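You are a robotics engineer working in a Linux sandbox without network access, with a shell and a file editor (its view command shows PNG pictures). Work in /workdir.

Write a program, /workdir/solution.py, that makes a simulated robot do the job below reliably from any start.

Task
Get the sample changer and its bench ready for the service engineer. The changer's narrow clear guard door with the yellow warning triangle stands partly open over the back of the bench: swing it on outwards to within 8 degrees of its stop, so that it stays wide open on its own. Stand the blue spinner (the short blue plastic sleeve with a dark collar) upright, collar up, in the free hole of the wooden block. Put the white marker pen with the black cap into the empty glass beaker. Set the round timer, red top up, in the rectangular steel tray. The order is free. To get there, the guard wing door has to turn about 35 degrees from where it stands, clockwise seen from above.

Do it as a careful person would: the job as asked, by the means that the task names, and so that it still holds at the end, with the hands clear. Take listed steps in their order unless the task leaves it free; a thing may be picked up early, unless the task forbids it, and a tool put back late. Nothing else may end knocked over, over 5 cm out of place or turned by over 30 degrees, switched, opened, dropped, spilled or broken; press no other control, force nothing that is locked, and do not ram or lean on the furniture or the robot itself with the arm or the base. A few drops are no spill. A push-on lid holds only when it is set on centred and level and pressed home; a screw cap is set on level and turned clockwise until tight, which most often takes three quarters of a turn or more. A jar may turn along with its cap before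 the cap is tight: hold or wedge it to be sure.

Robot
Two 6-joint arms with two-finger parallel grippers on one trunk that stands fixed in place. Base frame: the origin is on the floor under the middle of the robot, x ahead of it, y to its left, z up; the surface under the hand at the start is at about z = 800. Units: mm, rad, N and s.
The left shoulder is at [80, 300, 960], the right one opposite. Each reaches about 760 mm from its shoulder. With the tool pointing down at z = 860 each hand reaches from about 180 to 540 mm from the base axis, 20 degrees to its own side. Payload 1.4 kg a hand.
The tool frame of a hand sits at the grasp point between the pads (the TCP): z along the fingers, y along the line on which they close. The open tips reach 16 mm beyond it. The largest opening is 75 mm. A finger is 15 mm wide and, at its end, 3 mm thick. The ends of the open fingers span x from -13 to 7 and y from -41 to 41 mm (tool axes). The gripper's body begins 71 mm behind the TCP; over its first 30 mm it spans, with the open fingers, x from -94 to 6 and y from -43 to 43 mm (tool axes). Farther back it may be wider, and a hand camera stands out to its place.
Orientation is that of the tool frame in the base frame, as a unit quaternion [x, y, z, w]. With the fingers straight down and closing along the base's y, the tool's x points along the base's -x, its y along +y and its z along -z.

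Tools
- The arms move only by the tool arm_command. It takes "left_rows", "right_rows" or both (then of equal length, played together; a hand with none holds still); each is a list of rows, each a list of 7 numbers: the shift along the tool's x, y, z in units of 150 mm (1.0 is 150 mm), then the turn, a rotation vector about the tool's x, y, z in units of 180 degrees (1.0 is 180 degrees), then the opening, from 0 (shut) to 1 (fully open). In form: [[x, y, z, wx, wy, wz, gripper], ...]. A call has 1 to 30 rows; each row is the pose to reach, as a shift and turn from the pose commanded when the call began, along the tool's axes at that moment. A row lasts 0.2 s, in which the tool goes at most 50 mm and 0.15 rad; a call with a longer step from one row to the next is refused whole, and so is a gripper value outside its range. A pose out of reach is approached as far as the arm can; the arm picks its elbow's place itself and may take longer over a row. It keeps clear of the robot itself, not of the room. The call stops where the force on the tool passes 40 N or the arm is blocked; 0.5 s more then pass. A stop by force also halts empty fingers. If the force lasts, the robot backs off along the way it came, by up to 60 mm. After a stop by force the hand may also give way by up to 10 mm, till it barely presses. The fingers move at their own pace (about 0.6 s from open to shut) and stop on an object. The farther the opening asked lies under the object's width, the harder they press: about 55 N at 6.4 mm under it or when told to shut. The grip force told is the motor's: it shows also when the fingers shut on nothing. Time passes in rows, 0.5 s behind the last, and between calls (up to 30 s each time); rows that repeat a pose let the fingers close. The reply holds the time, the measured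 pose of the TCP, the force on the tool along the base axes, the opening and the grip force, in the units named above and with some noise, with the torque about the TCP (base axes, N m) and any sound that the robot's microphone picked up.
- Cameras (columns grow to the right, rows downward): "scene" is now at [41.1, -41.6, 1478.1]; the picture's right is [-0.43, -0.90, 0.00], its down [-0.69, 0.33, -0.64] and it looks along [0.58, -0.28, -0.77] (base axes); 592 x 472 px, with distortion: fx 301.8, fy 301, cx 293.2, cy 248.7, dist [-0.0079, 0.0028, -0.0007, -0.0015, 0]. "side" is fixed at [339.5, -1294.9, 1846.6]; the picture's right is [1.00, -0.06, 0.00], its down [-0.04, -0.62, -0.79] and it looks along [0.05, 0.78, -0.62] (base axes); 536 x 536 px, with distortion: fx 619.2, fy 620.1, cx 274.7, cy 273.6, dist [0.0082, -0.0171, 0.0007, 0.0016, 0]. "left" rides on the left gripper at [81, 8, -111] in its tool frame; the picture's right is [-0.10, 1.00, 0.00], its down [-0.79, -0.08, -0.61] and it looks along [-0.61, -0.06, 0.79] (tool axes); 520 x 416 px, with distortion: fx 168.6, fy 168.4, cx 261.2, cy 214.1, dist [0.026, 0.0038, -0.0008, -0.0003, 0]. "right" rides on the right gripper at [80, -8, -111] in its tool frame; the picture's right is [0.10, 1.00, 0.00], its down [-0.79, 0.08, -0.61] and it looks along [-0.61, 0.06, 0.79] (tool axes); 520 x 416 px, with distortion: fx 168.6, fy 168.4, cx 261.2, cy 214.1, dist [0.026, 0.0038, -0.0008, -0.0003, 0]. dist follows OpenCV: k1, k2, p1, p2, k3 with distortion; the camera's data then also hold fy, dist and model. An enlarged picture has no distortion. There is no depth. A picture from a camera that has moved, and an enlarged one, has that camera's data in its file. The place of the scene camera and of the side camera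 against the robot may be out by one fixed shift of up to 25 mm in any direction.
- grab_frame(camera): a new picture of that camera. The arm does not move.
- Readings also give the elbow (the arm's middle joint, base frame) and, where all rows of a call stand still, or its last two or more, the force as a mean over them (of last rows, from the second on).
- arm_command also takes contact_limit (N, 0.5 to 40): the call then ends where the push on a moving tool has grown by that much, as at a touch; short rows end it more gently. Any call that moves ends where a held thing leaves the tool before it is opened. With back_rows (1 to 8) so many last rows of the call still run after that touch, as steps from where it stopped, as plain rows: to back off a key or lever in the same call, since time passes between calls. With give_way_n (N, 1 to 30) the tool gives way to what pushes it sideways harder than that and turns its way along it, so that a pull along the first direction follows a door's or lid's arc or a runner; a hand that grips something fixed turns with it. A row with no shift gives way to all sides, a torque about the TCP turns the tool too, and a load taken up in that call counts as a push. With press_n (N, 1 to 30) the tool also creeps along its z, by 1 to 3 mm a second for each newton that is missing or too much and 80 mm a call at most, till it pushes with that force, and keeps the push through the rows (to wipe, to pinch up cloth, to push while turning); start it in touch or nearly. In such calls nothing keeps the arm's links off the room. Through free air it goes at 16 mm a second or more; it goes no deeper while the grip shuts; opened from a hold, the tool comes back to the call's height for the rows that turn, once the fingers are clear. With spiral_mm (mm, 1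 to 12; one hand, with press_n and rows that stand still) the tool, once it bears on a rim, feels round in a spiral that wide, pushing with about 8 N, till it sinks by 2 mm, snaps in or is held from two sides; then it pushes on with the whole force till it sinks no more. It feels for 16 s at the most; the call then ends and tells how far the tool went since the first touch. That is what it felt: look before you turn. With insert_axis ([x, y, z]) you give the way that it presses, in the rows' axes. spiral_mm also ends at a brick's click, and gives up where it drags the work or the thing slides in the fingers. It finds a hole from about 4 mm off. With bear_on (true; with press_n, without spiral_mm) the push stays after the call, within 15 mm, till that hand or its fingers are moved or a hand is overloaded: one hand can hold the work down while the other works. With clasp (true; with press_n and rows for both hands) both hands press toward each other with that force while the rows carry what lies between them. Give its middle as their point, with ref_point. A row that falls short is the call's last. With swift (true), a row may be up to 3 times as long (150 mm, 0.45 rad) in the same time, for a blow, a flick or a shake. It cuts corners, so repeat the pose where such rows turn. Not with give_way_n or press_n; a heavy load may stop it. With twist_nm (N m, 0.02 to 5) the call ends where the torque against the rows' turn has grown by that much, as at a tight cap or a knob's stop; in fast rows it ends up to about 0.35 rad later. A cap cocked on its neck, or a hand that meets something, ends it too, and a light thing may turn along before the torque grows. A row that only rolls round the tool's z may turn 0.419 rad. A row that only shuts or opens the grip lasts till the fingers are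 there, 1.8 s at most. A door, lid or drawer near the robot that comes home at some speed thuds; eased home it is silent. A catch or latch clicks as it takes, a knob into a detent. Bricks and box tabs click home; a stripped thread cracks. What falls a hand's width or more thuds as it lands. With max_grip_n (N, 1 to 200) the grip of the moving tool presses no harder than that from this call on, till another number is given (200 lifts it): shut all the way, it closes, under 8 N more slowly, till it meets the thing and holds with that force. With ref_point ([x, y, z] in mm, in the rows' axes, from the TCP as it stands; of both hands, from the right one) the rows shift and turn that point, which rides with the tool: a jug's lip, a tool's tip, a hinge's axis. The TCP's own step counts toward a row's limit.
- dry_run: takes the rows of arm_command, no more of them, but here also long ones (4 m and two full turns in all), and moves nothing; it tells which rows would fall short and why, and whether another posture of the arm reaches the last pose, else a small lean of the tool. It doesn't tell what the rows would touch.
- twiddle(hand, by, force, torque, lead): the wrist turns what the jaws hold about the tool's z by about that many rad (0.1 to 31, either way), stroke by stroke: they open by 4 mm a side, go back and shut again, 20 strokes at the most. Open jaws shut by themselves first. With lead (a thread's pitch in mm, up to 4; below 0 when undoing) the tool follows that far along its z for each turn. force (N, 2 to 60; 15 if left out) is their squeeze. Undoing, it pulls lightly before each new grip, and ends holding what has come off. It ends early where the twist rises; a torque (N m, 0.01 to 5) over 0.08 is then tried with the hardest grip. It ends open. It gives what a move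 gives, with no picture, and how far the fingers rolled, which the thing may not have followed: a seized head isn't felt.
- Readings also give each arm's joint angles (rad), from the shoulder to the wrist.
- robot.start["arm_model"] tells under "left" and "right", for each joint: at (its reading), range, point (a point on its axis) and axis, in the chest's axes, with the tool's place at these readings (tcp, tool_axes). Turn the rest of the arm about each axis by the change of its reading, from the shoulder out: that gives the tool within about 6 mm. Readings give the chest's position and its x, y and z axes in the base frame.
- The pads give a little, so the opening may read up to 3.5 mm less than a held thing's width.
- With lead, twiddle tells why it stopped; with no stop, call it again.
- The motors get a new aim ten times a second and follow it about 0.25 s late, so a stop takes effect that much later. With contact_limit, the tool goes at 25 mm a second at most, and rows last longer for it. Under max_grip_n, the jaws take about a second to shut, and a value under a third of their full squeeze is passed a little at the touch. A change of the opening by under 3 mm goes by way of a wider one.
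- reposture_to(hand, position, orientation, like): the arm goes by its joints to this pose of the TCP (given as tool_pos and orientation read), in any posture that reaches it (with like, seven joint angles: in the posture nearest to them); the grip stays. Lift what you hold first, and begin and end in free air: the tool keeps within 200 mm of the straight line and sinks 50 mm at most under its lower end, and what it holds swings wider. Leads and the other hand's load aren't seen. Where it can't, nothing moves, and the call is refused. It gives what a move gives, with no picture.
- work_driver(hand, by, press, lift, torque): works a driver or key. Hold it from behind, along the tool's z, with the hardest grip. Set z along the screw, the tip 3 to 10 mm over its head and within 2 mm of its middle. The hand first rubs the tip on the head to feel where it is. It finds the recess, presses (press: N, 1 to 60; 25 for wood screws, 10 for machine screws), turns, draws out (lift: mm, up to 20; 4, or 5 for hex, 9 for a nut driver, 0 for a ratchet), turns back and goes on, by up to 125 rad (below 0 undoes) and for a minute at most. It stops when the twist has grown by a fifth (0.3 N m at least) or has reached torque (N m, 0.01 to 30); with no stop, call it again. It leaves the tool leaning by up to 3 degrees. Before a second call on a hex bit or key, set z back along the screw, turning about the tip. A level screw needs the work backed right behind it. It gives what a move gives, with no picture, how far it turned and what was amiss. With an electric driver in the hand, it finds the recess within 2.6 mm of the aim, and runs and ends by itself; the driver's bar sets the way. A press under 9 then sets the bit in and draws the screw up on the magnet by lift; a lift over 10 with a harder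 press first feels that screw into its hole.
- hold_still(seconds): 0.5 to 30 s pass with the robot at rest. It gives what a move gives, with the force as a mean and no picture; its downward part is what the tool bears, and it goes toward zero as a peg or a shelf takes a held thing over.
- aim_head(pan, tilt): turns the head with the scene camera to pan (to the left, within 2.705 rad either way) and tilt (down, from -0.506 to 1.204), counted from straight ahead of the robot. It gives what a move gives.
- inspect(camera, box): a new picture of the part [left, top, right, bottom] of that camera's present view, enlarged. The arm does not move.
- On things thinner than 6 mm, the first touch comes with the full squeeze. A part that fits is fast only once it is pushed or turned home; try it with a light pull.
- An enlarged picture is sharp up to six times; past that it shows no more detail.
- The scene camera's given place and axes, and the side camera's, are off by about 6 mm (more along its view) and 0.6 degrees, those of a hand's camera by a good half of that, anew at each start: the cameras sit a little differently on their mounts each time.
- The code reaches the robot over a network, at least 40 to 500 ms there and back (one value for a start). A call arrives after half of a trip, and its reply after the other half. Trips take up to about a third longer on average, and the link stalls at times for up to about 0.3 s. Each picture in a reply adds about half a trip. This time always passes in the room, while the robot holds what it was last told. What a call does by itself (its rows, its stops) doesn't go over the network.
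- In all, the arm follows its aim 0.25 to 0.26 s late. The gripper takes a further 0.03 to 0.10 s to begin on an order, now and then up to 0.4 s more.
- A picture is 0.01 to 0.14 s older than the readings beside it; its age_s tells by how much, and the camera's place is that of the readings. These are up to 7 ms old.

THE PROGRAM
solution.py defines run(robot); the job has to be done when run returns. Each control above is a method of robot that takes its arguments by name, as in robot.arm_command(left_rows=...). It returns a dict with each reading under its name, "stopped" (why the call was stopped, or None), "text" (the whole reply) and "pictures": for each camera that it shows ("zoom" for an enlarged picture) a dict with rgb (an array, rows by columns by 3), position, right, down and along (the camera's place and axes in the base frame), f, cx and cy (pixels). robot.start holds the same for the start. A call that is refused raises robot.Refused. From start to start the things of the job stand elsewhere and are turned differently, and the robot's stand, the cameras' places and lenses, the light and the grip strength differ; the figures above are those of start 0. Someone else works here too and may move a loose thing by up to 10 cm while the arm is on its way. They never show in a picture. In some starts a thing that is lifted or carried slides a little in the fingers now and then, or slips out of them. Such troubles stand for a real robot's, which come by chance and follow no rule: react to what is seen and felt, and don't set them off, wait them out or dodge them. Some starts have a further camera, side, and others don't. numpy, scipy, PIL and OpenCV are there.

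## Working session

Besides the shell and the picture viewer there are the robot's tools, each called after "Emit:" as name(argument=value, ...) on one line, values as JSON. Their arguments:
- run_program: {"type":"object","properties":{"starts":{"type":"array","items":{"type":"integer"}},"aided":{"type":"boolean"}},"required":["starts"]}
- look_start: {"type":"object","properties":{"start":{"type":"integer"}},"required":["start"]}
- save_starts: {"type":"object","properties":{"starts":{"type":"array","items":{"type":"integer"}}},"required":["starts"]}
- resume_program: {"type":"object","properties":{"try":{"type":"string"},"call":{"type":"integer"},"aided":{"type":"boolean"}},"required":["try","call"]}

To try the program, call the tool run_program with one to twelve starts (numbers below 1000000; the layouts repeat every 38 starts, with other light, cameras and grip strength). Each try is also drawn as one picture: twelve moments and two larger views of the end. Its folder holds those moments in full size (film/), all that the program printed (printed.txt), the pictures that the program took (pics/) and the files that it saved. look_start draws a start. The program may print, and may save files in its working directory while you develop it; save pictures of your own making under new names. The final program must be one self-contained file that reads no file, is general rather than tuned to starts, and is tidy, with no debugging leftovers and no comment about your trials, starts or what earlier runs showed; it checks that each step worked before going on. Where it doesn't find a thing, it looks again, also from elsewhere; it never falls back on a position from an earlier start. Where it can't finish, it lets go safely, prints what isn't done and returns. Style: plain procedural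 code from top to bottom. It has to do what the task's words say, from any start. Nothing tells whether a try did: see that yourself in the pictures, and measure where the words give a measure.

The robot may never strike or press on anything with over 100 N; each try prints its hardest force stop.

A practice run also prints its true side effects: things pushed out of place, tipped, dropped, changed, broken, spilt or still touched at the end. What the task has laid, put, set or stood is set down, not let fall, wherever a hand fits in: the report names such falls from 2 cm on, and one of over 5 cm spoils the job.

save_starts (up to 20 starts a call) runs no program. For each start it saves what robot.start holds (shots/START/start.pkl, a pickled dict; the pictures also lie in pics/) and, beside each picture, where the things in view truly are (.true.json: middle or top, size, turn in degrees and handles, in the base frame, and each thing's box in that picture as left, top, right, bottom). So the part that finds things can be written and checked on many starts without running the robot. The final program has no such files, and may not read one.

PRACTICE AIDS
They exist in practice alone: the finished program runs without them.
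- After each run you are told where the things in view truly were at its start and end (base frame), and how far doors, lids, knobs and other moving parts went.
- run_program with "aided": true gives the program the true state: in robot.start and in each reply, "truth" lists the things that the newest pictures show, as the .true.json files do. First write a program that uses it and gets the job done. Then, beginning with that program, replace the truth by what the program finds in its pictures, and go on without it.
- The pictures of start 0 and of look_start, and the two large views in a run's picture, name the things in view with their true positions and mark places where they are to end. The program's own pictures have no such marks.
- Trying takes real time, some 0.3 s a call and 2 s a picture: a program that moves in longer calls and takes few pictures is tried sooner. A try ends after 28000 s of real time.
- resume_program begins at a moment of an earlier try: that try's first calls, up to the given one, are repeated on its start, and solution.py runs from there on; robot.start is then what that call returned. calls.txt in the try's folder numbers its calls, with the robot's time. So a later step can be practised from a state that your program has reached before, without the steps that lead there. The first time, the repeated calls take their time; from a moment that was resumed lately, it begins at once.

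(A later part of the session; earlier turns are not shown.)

```bash
cd /workdir; cat src/a_geometry.py src/b_vision.py
```

```text
"""Bench job: timer into the tray, spinner into the block, pen into the beaker, guard door wide open.

The head camera finds the things; the hand cameras steer every grasp and insertion.
Lengths are in mm and angles in rad, in the base frame unless a name says otherwise.
"""
import cv2
import numpy as np
from scipy.spatial.transform import Rotation

UP = np.array([0.0, 0.0, 1.0])
BENCH = 800.0
SIDE = {"left": 1, "right": -1}


# ---------------------------------------------------------------- geometry

def from_rotvec(v):
    return cv2.Rodrigues(np.asarray(v, float))[0]


def rot(axes, *angles):
    """Turns about the named axes, each axis as the turns before have left it."""
    R = np.eye(3)
    for axis, angle in zip(axes, angles):
        R = R @ from_rotvec([angle * (axis == name) for name in "XYZ"])
    return R


def to_rotvec(R):
    return Rotation.from_matrix(R).as_rotvec()


def norm(v):
    return float(np.linalg.norm(v))


def unit(v):
    return np.asarray(v, float) / max(norm(v), 1e-9)


def heading(angle):
    return np.array([np.cos(angle), np.sin(angle), 0.0])


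def azimuth(v):
    return float(np.arctan2(v[1], v[0]))


def wrap(angle):
    return (angle + np.pi) % (2 * np.pi) - np.pi


def circle(count):
    return np.arange(count) * 2 * np.pi / count


def turn_between(a, b):
    """The smallest rotation that takes direction a to direction b."""
    axis = np.cross(a, b)
    return from_rotvec(unit(axis) * np.arctan2(norm(axis), a @ b))


def lathe(*profile, n=36):
    """Points of a round body about z, from (radius, z) pairs."""
    a = circle(n)
    return np.vstack([np.c_[r * np.cos(a), r * np.sin(a), np.full(n, z)] for r, z in profile])


def lying(toward, rise=0.0):
    """Axes of a rod on the bench whose z runs toward an azimuth."""
    return rot("ZY", toward, np.pi / 2 - rise)


def relative(thing, p, R):
    """A thing's place and axes in the frame that has its origin at p and the axes R."""
    return dict(thing, p=R.T @ (thing["p"] - p), R=R.T @ thing["R"])


def absolute(thing, p, R):
    return dict(thing, p=p + R @ thing["p"], R=R @ thing["R"])


def point(thing, local):
    return thing["p"] + np.asarray(local, float) @ thing["R"].T


# ---------------------------------------------------------------- shapes of the things
# A shape is a list of (colour, points of a convex part of that colour), with a height added where
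# the part joins another as thick. A thing is a dict with its origin p and axes R.
# A rod's origin is its lower end, and its z runs up along it.

TIMER = [("red", lathe((30.5, 48), (30.5, 51), (28, 56)))]
SPINNER = [("blue", lathe((6.6, 0), (7.8, 1.2), (8.53, 3.5), (8.53, 50)))]
PEN = [("dark", lathe((7.3, 0), (8.3, 1), (8.3, 9)), 9),
       ("dark", lathe((8.8, 86), (8.8, 132), (7.3, 135)), 86)]
BEAKER = [("line", lathe((35, 94.5), n=72))]
BLOCK = [("wood", np.array([[sx * (115.5 - a), sy * (25.5 - b), z] for sx in (-1, 1) for sy in (-1, 1)
                            for a, b in ((4, 0), (0, 4)) for z in (0, 56.0)]))]
HOLE_AT, HOLE_DEPTH, HOLE_RADIUS = np.array([90.0, 0.0, 56.0]), 50.0, 9.5
HOLE = [("dark", HOLE_AT + lathe((HOLE_RADIUS, 0)))]
FINGERS = [("dark", np.array([[6.7, 38, 16], [-5, 36.8, 10], [-42, 40.2, -20], [7, 55.7, -45]]) * [1, s, 1])
           for s in (-1, 1)]
SPINNER_LENGTH, PEN_LENGTH, BEAKER_HEIGHT, TRAY_HEIGHT = 74.0, 135.0, 95.0, 25.0
TRAY_HALF = np.array([100.0, 65.0])
# The door's origin is on the floor under its hinge, with x toward the free edge and y toward its back.
DOOR_SIGN = np.array([130.0, 12.0, 923.0])
DOOR_CORNER = np.array([222.0, 24.0, 1040.0])
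DOOR_EDGES = np.array([[[14, 5, 873], [222, 5, 873]], [[14, 5, 893], [202, 5, 893]], [[44, 24, 893], [178, 24, 893]],
                       [[203, 5, 893], [203, 5, 1050]], [[222, 24, 873], [222, 24, 1050]],
                       [[14, 5, 873], [14, 5, 1050]]])
CONTRAST = {"red": 0.05, "blue": 0.025, "wood": 0.02, "dark": 0.04, "line": 0.03, "yellow": 0.03}


# ---------------------------------------------------------------- pictures

def project(pic, points):
    d = np.asarray(points, float) - pic["position"]
    depth = np.maximum(d @ pic["along"], 1.0)
    x, y = d @ pic["right"] / depth, d @ pic["down"] / depth
    if "dist" in pic:
        k1, k2, p1, p2, k3 = pic["dist"]
        r = np.minimum(x * x + y * y, 6.0)
        s = 1 + r * (k1 + r * (k2 + r * k3))
        x, y = x * s + 2 * p1 * x * y + p2 * (r + 2 * x * x), y * s + p1 * (r + 2 * y * y) + 2 * p2 * x * y
    return np.stack([pic["cx"] + pic["f"] * x, pic["cy"] + pic.get("fy", pic["f"]) * y], -1)


def reframed(pic, p, R):
    """A picture with its camera given in the frame that has its origin at p and the axes R."""
    return dict(pic, position=R.T @ (pic["position"] - p), **{k: R.T @ pic[k] for k in ("right", "down", "along")})


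def in_view(pic, uv, border=2):
    h, w = pic["rgb"].shape[:2]
    return (uv[..., 0] > border) & (uv[..., 0] < w - 1 - border) & (uv[..., 1] > border) & (uv[..., 1] < h - 1 - border)


def sample(image, uv):
    uv = np.clip(uv, -9, 9999).astype(np.float32)
    flat = uv.reshape(-1, uv.shape[-2], 2)
    return cv2.remap(image, flat, None, cv2.INTER_LINEAR, borderMode=cv2.BORDER_REPLICATE).reshape(uv.shape[:-1])


def colour(pic, name):
    """How strongly each pixel shows a colour, with the picture's commonest grey taken as white."""
    maps = pic.setdefault("maps", {})
    if not maps:
        rgb = pic["rgb"].astype(np.float32) + 2
        some = rgb[::4, ::4].reshape(-1, 3)
        some = some[some[:, 1] >= 0.6 * np.percentile(some[:, 1], 90)]
        tint = np.log(some[:, [0, 2]] / some[:, [1]])
        white, cast = np.median(some, 0), np.zeros(2)
        for radius in (0.26, 0.18, 0.12, 0.07):
            grey = np.linalg.norm(tint - cast, axis=1) < radius
            if grey.any():
                white, cast = np.median(some[grey], 0), np.median(tint[grey], 0)
        r, g, b = cv2.split(cv2.GaussianBlur(rgb / white.astype(np.float32), (0, 0), 0.6))
        light = (r + g + b) / 3
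        maps.update(red=r - np.maximum(g, b), blue=b - r, wood=np.minimum(r - b, 2 * (g - b)),
                    yellow=np.minimum(r, g) - b, dark=1 - np.maximum(np.maximum(r, g), b), light=light,
                    line=1 - light / cv2.morphologyEx(light, cv2.MORPH_CLOSE, np.ones((9, 9), np.uint8)))
    return maps[name]


def colour_at(pic, name, thing, points):
    return float(np.median(sample(colour(pic, name), project(pic, point(thing, points)))))


def plan_view(pic, name, z, centre, half, step):
    """A colour map redrawn on the level plane at height z, with the places of its cells."""
    x, y = (np.arange(c - h, c + h + step, step) for c, h in zip(centre, np.broadcast_to(half, 2)))
    places = np.stack(np.broadcast_arrays(x[:, None], y[None, :], z), -1)
    uv = project(pic, places)
    image = colour(pic, name)
    pixels_a_cell = step * pic["f"] / norm(np.r_[centre[:2], z] - pic["position"])
    if pixels_a_cell > 1.5:
        image = cv2.GaussianBlur(image, (0, 0), 0.35 * pixels_a_cell)
    return sample(image, uv) * in_view(pic, uv), places


def blobs(pic, name, levels, z, centre, half, step=1.0, thinnest=7):
    """Patches of a colour on a level plane, as (middle, azimuth, length, width)."""
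    view, places = plan_view(pic, name, z, centre, half, step)
    found = []
    for level in levels:
        mask = cv2.morphologyEx((view > level).astype(np.uint8), cv2.MORPH_CLOSE, np.ones((4, 4), np.uint8))
        mask = cv2.morphologyEx(mask, cv2.MORPH_OPEN, cv2.getStructuringElement(cv2.MORPH_ELLIPSE, (thinnest,) * 2))
        count, labels, stats, _ = cv2.connectedComponentsWithStats(mask)
        for k in range(1, count):
            if stats[k, cv2.CC_STAT_AREA] > 30:
                points = places[labels == k]
                spread, axes = np.linalg.eigh(np.cov(points[:, :2].T))
                width, length = np.sqrt(12 * np.maximum(spread, 0))
                found.append((points.mean(0), azimuth(axes[:, 1]), length, width))
    return found


def silhouette(pic, points, count):
    """Points spread round the outline of a convex part, with its outward normals in the picture."""
    uv = project(pic, points)
    order = cv2.convexHull(uv.astype(np.float32), returnPoints=False)[:, 0]
    order = np.r_[order, order[0]]
    edges = np.diff(uv[order], axis=0)
    lengths = np.linalg.norm(edges, axis=1) + 1e-9
    run = np.r_[0, np.cumsum(lengths)]
    at = (np.arange(count) + 0.5) / count * run[-1]
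    k = np.searchsorted(run, at) - 1
    share = ((at - run[k]) / lengths[k])[:, None]
    return (points[order[k]] * (1 - share) + points[order[k + 1]] * share,
            edges[k][:, ::-1] * [1, -1] / lengths[k, None])


def near_side(pic, points, normals, centre, axis):
    """Where two parts of a rod join, the edge that shows is the near half of the joint, not the far one."""
    eye = unit(np.cross(axis, np.cross(pic["position"] - centre, axis)))
    hidden = (np.abs((points - centre) @ axis) < 0.01) & ((points - centre) @ eye < 0)
    along = unit(project(pic, centre + axis) - project(pic, centre))
    return (points - 2 * np.outer(hidden * ((points - centre) @ eye), eye),
            np.where(hidden[:, None], 2 * np.outer(normals @ along, along) - normals, normals))


def edge_offsets(pic, name, uv, normals, reach):
    """For each outline point: pixels along its normal to where the colour ends, and whether it does."""
    steps = np.arange(-reach - 1.5, reach + 1.51, 0.5)
    profile = sample(colour(pic, name), uv[:, None] + steps[:, None] * normals[:, None])
    fall = (profile[:, :-4] - profile[:, 4:]) / 2
    steps = steps[2:-2]
    peak = (fall[:, 1:-1] >= fall[:, :-2]) & (fall[:, 1:-1] >= fall[:, 2:])
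    k = np.argmax(fall[:, 1:-1] * peak / (1 + (steps[1:-1] / reach) ** 2), axis=1) + 1
    rows = np.arange(len(uv))
    a, b, c = fall[rows, k - 1], fall[rows, k], fall[rows, k + 1]
    offsets = steps[k] + np.clip(0.25 * (a - c) / np.minimum(a - 2 * b + c, -1e-6), -0.5, 0.5)
    return offsets, peak[rows, k - 1] & (b > CONTRAST[name]) & in_view(pic, uv + offsets[:, None] * normals)


def fit(pics, shape, guess, shift, turn, reach=8.0):
    """Move a shape from a guess until its outlines lie on the colour edges of the pictures.

    shift and turn tell how unsure the guess is along and about each axis. The result's
    "score" is the share of the outline in view that lies on an edge.
    """
    sigma = np.r_[np.broadcast_to(shift, 3), np.broadcast_to(turn, 3)] + 1e-6
    x = np.zeros(6)
    for stage in range(12):
        p, R = guess["p"] + x[:3], from_rotvec(x[3:]) @ guess["R"]
        normal, right, hits, seen = np.diag(sigma ** -2.0), -x / sigma ** 2, 0, 0
        for pic in pics:
            for name, points, *joint in shape:
                points = p + points @ R.T
                points = points[(points - pic["position"]) @ pic["along"] > 15]
                if len(points) < 4:
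                    continue
                scale = pic["f"] / np.median((points - pic["position"]) @ pic["along"])
                span = np.ceil(np.clip(reach * scale * 0.7 ** stage, 3, 60))
                points, normals = silhouette(pic, points, 120 if name == "wood" else 60)
                if joint:
                    points, normals = near_side(pic, points, normals, p + joint[0] * R[:, 2], R[:, 2])
                uv = project(pic, points)
                offsets, good = edge_offsets(pic, name, uv, normals, span)
                slope = np.stack([((project(pic, points + 0.1 * e) - uv) * normals).sum(1) for e in np.eye(3)], 1) * 10
                slope = np.c_[slope, np.cross(points - p, slope)]
                width = max(0.6, span / 3 if stage < 9 else 0.0)
                weight = good / (1 + (offsets / width) ** 2) / (2.5 * width) ** 2
                normal += slope.T @ (slope * weight[:, None])
                right += slope.T @ (weight * offsets)
                hits += (good & (np.abs(offsets) < max(1.2, 0.5 * scale))).sum()
                seen += max(in_view(pic, uv).sum(), len(uv) // 2)
        x = x + np.linalg.solve(normal, right)
    return {"p": guess["p"] + x[:3], "R": from_rotvec(x[3:]) @ guess["R"], "score": hits / max(seen, 1)}


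def outline_matches(pic, name, z, centre, half, outlines, contrast, step=1.5):
    """Where flat outlines, each (points, normals), lie along edges on a level plane.

    Gives the best few as (score, place, which outline).
    """
    size = int(max(np.abs(points).max() for points, _ in outlines) / step) + 2
    view, places = plan_view(pic, name, z, centre, np.asarray(half) + size * step, step)
    gx, gy = np.gradient(cv2.GaussianBlur(view, (0, 0), 0.6))
    power = gx * gx + gy * gy + contrast ** 2
    fields = [cv2.GaussianBlur(f / power, (0, 0), 1.0) for f in (gx * gx - gy * gy, 2 * gx * gy)]
    scores = []
    for points, normals in outlines:
        cells = tuple(np.round(points / step).astype(int).T + size)
        total = 0
        for field, weights in zip(fields, (normals[:, 0] ** 2 - normals[:, 1] ** 2, 2 * normals.prod(1))):
            kernel = np.zeros((2 * size + 1, 2 * size + 1), np.float32)
            np.add.at(kernel, cells, weights / len(points))
            total = total + cv2.matchTemplate(field.astype(np.float32), kernel, cv2.TM_CCORR)
        scores.append(total)
    best, which = np.max(scores, 0), np.argmax(scores, 0)
    found = []
    for _ in range(4):
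        i, j = np.unravel_index(best.argmax(), best.shape)
        found.append((float(best[i, j]), places[i + size, j + size], int(which[i, j])))
        cv2.circle(best, (int(j), int(i)), int(15 / step), -1.0, -1)
    return found


# ---------------------------------------------------------------- finding the things
# Each finder searches half a width round a centre and gives the best thing or None.

def looseness(pic):
    """How unsure the place and turn of a thing on the bench are in this picture."""
    if pic["camera"] == "scene":
        return (30, 30, 0), (0, 0, 0.5)
    return (30, 30, 12), (0.04, 0.04, 0.5)


def best_of(things, least):
    things = [t for t in things if t["score"] >= least]
    return max(things, key=lambda t: t["score"]) if things else None


def on_bench(place):
    return np.array([place[0], place[1], BENCH])


def find_timer(pic, centre, half):
    things = []
    for middle, _, length, width in blobs(pic, "red", (0.3,), BENCH + 53, centre, half):
        if 40 < length < 80 and width > 25:
            thing = fit([pic], TIMER, {"p": on_bench(middle), "R": np.eye(3)}, *looseness(pic))
            things.append(dict(thing, score=fit([pic], TIMER, thing, 8, 0)["score"]))
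    return best_of(things, 0.5)


def find_spinner(pic, centre, half):
    things = []
    for middle, angle, length, width in blobs(pic, "blue", (0.15, 0.22), BENCH + 11, centre, half):
        if 28 < length < 80 and 9 < width < 32:
            for toward in (angle, angle + np.pi):
                tip = on_bench(middle) + 8 * UP - 23 * heading(toward)
                thing = fit([pic], SPINNER, {"p": tip, "R": lying(toward, 0.09)}, *looseness(pic), reach=5)
                if along_rod(pic, "dark", thing, 12, [53, 56, 59, 62, 65]) > 0.45:
                    things.append(thing)
    return best_of(things, 0.45)


def along_rod(pic, name, rod, radius, stations, aside=0.0):
    """A colour along a rod, on the line of its skin that faces the camera, or a line beside that."""
    axis = rod["R"][:, 2]
    across = unit(np.cross(axis, pic["position"] - rod["p"]))
    skin = rod["p"] + radius * np.cross(across, axis) + aside * across
    return float(np.median(sample(colour(pic, name), project(pic, skin + np.outer(stations, axis)))))


def find_pen(pic, centre, half):
    """The black cap, a white barrel with shaded sides, and the black plug at its other end."""
    things, barrel = [], np.arange(14, 82, 3)
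    for middle, angle, length, width in blobs(pic, "dark", (0.45, 0.57, 0.68), BENCH + 9, centre, half, 1.0, 11):
        if 35 < length < 75 and 11 < width < 34:
            for toward in (angle, angle + np.pi):
                guesses = [{"p": on_bench(middle) + 9 * UP - s * heading(toward + a), "R": lying(toward + a)}
                           for s in range(98, 125, 3) for a in (-0.12, -0.06, 0, 0.06, 0.12)]
                guess = max(guesses, key=lambda g: sum(along_rod(pic, "dark", g, 7, [3, 6], a) for a in (-4, 0, 4)))
                thing = fit([pic], PEN, guess, *looseness(pic), reach=7)
                white = along_rod(pic, "light", thing, 8, barrel)
                shade = min(along_rod(pic, "light", thing, 0, barrel, a) for a in (-9, -7.5, 7.5, 9))
                if along_rod(pic, "dark", thing, 8, [3, 4.5, 6]) > 0.35 and white > 0.7 and shade < 0.75 * white:
                    things.append(thing)
    return best_of(things, 0.4)


def find_block(pic, centre, half):
    things = []
    for middle, angle, length, width in blobs(pic, "wood", (0.1, 0.14), BENCH + 28, centre, half, 2.0):
        if 170 < length < 330 and 40 < width < 130:
            shift, turn = looseness(pic)
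            thing = fit([pic], BLOCK, {"p": on_bench(middle), "R": rot("Z", angle)}, (30, 30, 20), turn, reach=16)
            ends = [dict(thing, R=thing["R"] @ rot("Z", a)) for a in (0, np.pi)]
            things.append(max(ends, key=lambda t: colour_at(pic, "wood", t, HOLE_AT + lathe((16, 0), n=16))
                              - colour_at(pic, "blue", t, HOLE_AT + lathe((5, 24), n=8))))
    return best_of(things, 0.45)


def find_beaker(pic, centre, half):
    ring = lathe((1, 0), n=120)[:, :2]
    radii = (32.5, 34, 35.5) if pic["camera"] == "scene" else (29, 30.5, 32, 34, 36, 38, 40)
    things = []
    for score, place, _ in outline_matches(pic, "line", BENCH + BEAKER_HEIGHT, centre, half,
                                           [(r * ring, ring) for r in radii], 0.015):
        thing = fit([pic], BEAKER, {"p": on_bench(place), "R": np.eye(3)}, *looseness(pic), reach=5)
        thing["score"] *= colour_at(pic, "line", thing, lathe((34.2, 94.5), n=72)) > 0.1
        things.append(thing)
    return best_of(things, 0.4)


def rectangle(half):
    """Points along the straight sides of a rounded rectangle, and their normals."""
    x, y = (np.arange(-h + 14, h - 14, 2.0) for h in half)
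    points = [np.c_[x, np.full(len(x), s * half[1])] for s in (-1, 1)]
    points += [np.c_[np.full(len(y), s * half[0]), y] for s in (-1, 1)]
    return np.vstack(points), np.repeat([[0, 1], [1, 0]], [2 * len(x), 2 * len(y)], axis=0)


def rim_shown(pic, tray, axis, side):
    """The share of one side of the tray along which the picture has a strong edge."""
    points = np.full((12, 40, 3), TRAY_HEIGHT - 1)
    points[..., axis] = side * (TRAY_HALF[axis] + np.arange(-7, 5)[:, None])
    points[..., 1 - axis] = np.linspace(-0.8, 0.8, 40) * TRAY_HALF[1 - axis]
    light = sample(colour(pic, "light"), project(pic, point(tray, points)))
    return float(np.minimum(np.abs(light[3:] - light[:-3]) / 0.15, 1).mean(1).max())


def find_tray(pic, centre, half):
    """The rim gives the rough place; rim and floor together tell the one outline from the other."""
    rim, floor, z = rectangle(TRAY_HALF - 2), rectangle(TRAY_HALF - 6), BENCH + TRAY_HEIGHT - 1
    angles = np.arange(0, np.pi, np.pi / 45)
    outlines = [[part @ rot("Z", a)[:2, :2].T for part in rim] for a in angles]
    things = []
    for _, place, k in outline_matches(pic, "light", z, centre, half, outlines, 0.03, 2.0):
        eye = pic["position"] - place
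        turns = [rot("Z", angles[k] + a) for a in np.arange(-0.06, 0.07, 0.02)]
        both = []
        for R in turns:
            top, top_normals, low, low_normals = (part @ R[:2, :2].T for part in rim + floor)
            both.append((np.r_[top, low + (eye[:2] - low) * 22 / (eye[2] + 22)], np.r_[top_normals, low_normals]))
        score, place, k = outline_matches(pic, "light", z, place, 36, both, 0.03, 2.0)[0]
        tray = {"p": on_bench(place), "R": turns[k]}
        sides = sorted(rim_shown(pic, tray, axis, side) for axis in (0, 1) for side in (-1, 1))
        things.append(dict(tray, score=(score + sides[0] + sides[1]) / 3))
    return best_of(things, 0.55 if pic["camera"] == "scene" else 0.45)


def door_about(pic, local, place, slack):
    """The door whose frame best lies on the picture's edges, with one point of it near a given place."""
    light, things = colour(pic, "light"), []
    edges = np.linspace(DOOR_EDGES[:, 0], DOOR_EDGES[:, 1], 30, axis=1) - local
    shifts = np.array([[x, y, 0] for x in np.arange(-slack, slack + 1, 1.5) for y in np.arange(-slack, slack + 1, 1.5)])
    for angle in np.radians(np.arange(-172, -98, 1.0)):
        R = rot("Z", angle)
        uv = project(pic, place + shifts[:, None, None] + edges @ R.T)
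        across = (uv[:, :, -1:] - uv[:, :, :1])[..., ::-1] * [1, -1]
        across /= np.linalg.norm(across, axis=-1, keepdims=True)
        scores = np.minimum(np.abs(sample(light, uv + across) - sample(light, uv - across)) / 0.06, 1).mean((1, 2))
        things.append({"p": place + shifts[scores.argmax()] - R @ local, "R": R, "score": scores.max()})
    return best_of(things, 0.0)


def find_door(pic, centre, half):
    return best_of([door_about(pic, DOOR_SIGN, middle, 4.5)
                    for middle, _, length, width in blobs(pic, "yellow", (0.12,), DOOR_SIGN[2], centre, half)
                    if 20 < length < 55 and 9 < width < 36], 0.5)


def spinner_in_block(pic, block):
    """Whether a collar with its pale top stands on the block over the hole, with no blue sleeve showing under it."""
    seated = {"p": point(block, HOLE_AT) - HOLE_DEPTH * UP, "R": np.eye(3)}
    top = lathe((7, SPINNER_LENGTH), n=12)
    return (colour_at(pic, "wood", seated, top) < 0.5 * colour_at(pic, "wood", block, HOLE_AT + lathe((19, 0), n=24))
            and colour_at(pic, "dark", seated, top) < 0.45
            and along_rod(pic, "dark", seated, 12, range(52, 67)) > 0.45
            and along_rod(pic, "blue", seated, 12, range(50, 57)) < 0.1)


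def pen_in_beaker(pic, beaker):
    """Whether a pen leans in the beaker, cap up."""
    cap = lathe((4, 95), (4, 110), (4, 125), n=6)
    guesses = [{"p": beaker["p"] + 7 * UP - 20 * heading(toward), "R": rot("ZY", toward, lean)}
               for toward in circle(30) for lean in (0.15, 0.3, 0.45)]
    guesses.sort(key=lambda g: -sample(colour(pic, "dark"), project(pic, point(g, cap))).mean())
    pens = [fit([pic], PEN, guess, (8, 8, 2), 0.1) for guess in guesses[:5]]
    return best_of([pen for pen in pens if colour_at(pic, "dark", pen, cap) > 0.5
                    and norm((pen["p"] - beaker["p"])[:2]) < 33], 0.35) is not None
```

```bash
cd /workdir; cat debug.py; cat L; cat build.py; ls runs | tail -8
```

```text
# ---- development only
import pickle, traceback, builtins
LINES = []


def note(*a):
    LINES.append(" ".join(str(x) for x in a))


def print(*a):
    note("!!", *a); builtins.print(*[str(x)[-600:] if "Traceback" in str(x) else str(x)[:110] for x in a])


DBG = {"pics": [], "truth": {}, "calls": 0}
np.set_printoptions(precision=1, suppress=True, linewidth=220)


def fmt(x):
    if isinstance(x, dict) and "p" in x:
        return "{p %s x %s z %s s %.2f}" % (x["p"], x["R"][:, 0] * 57.3, x["R"][:, 2] * 57.3, x.get("score", 0))
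    if isinstance(x, (float, np.floating)): return "%.2f" % x
    if isinstance(x, (list, tuple)): return "(" + " ".join(fmt(v) for v in x) + ")"
    return str(x)


def log(*a):
    note("[%d %.0f]" % (DBG["calls"], state["now"]["time"]), *[fmt(x) for x in a])


def log_move(hand, part, options, full=False):
    n = state["now"]; p, R = pose(hand)
    note("    #%d mv %s n%d to %s err %s rot %.1f F %s open %.1f %s %s" % (DBG["calls"], hand[0], len(part), part[-1][0], p - part[-1][0], 57.3 * norm(to_rotvec(R.T @ part[-1][1])),
          np.array(n[hand + "_ft_force"]), n[hand + "_opening"], options or "", n["stopped"] or ""))
    extra = [l for l in n["text"].split("\n") if not l.startswith(("left_", "right_", "chest", "time", "head")) and "joints allow" not in l]
    if extra: note("       ", extra)


def log_pic(pic, camera, shift):
    DBG["pics"].append(dict(call=DBG["calls"], camera=camera, shift=shift, pose=None if camera == "scene" else pose(camera), things=dict(things), held=state.get("held"), truth=dict(DBG["truth"])))


NAMES = {"timer": "kitchen timer", "tray": "parts tray", "spinner": "spare spinner", "pen": "marker pen", "beaker": "lab beaker"}


def log_things(names):
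    for n in names:
        t = DBG["truth"].get(NAMES.get(n)); c = things.get(n)
        log("seen", n, c, "err", None if not (t and c) else (middle_of(n, c) - t["centre"])[:2])


def log_grasp(name, hand):
    t = DBG["truth"].get(NAMES[name])
    log("grasp", name, pose(hand)[0], "truth", t and t["centre"])


def log_extra(hand):
    grab(hand)


def log_insert(hand):
    t = DBG["truth"].get("spare spinner"); h = DBG["truth"].get("free spinner block hole")
    if t and h: log("truth spinner", np.array(t["centre"]) - h["top"], t["tilt"], t["yaw"], t["foot_top_z"])


class Spy:
    def __init__(self, robot): self.r = robot; self.Refused = robot.Refused; self.start = robot.start
    def __getattr__(self, k):
        def call(**a):
            DBG["calls"] += 1
            r = getattr(self.r, k)(**a)
            for t in r.get("truth") or []: DBG["truth"][t["name"]] = t
            if k == "dry_run" and "fall short" in r["text"]: note("    dry:", r["text"][:300])
            return r
        return call


def log_start(robot):
    DBG.update(pics=[], truth={t["name"]: t for t in robot.start.get("truth") or []}, calls=0)
    state["robot"] = Spy(robot)


_run = run


def run(robot):
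    try:
        _run(robot)
    except Exception:
        print(traceback.format_exc())
    pickle.dump(DBG["pics"], open("dbg.pkl", "wb"))
    open("log.txt", "w").write("\n".join(LINES) + "\n"); LINES.clear()
#!/bin/bash
# L RUN START [pattern] : compact log
f=$(ls -d /workdir/runs/$(printf %03d $1)_start$2)/log.txt
if [ -z "$3" ]; then grep -v "^    #" $f | grep -v "way room" | cut -c1-210; else sed -n "$3p" $f | cut -c1-210; fi
import glob,sys,re
s=''.join(open(f).read() for f in sorted(glob.glob('/workdir/src/*.py')))
if 'final' in sys.argv: s=''.join(l for l in s.splitlines(True) if not l.rstrip().endswith('#D'))
else: s+=open('/workdir/debug.py').read()
open('/workdir/solution.py','w').write(s)
compile(s,'solution.py','exec')
print(len(s.splitlines()),'lines')
012_start4
013_start4
014_start4
015_start7
016_start7
017_start0
017_start13
017_start2
```

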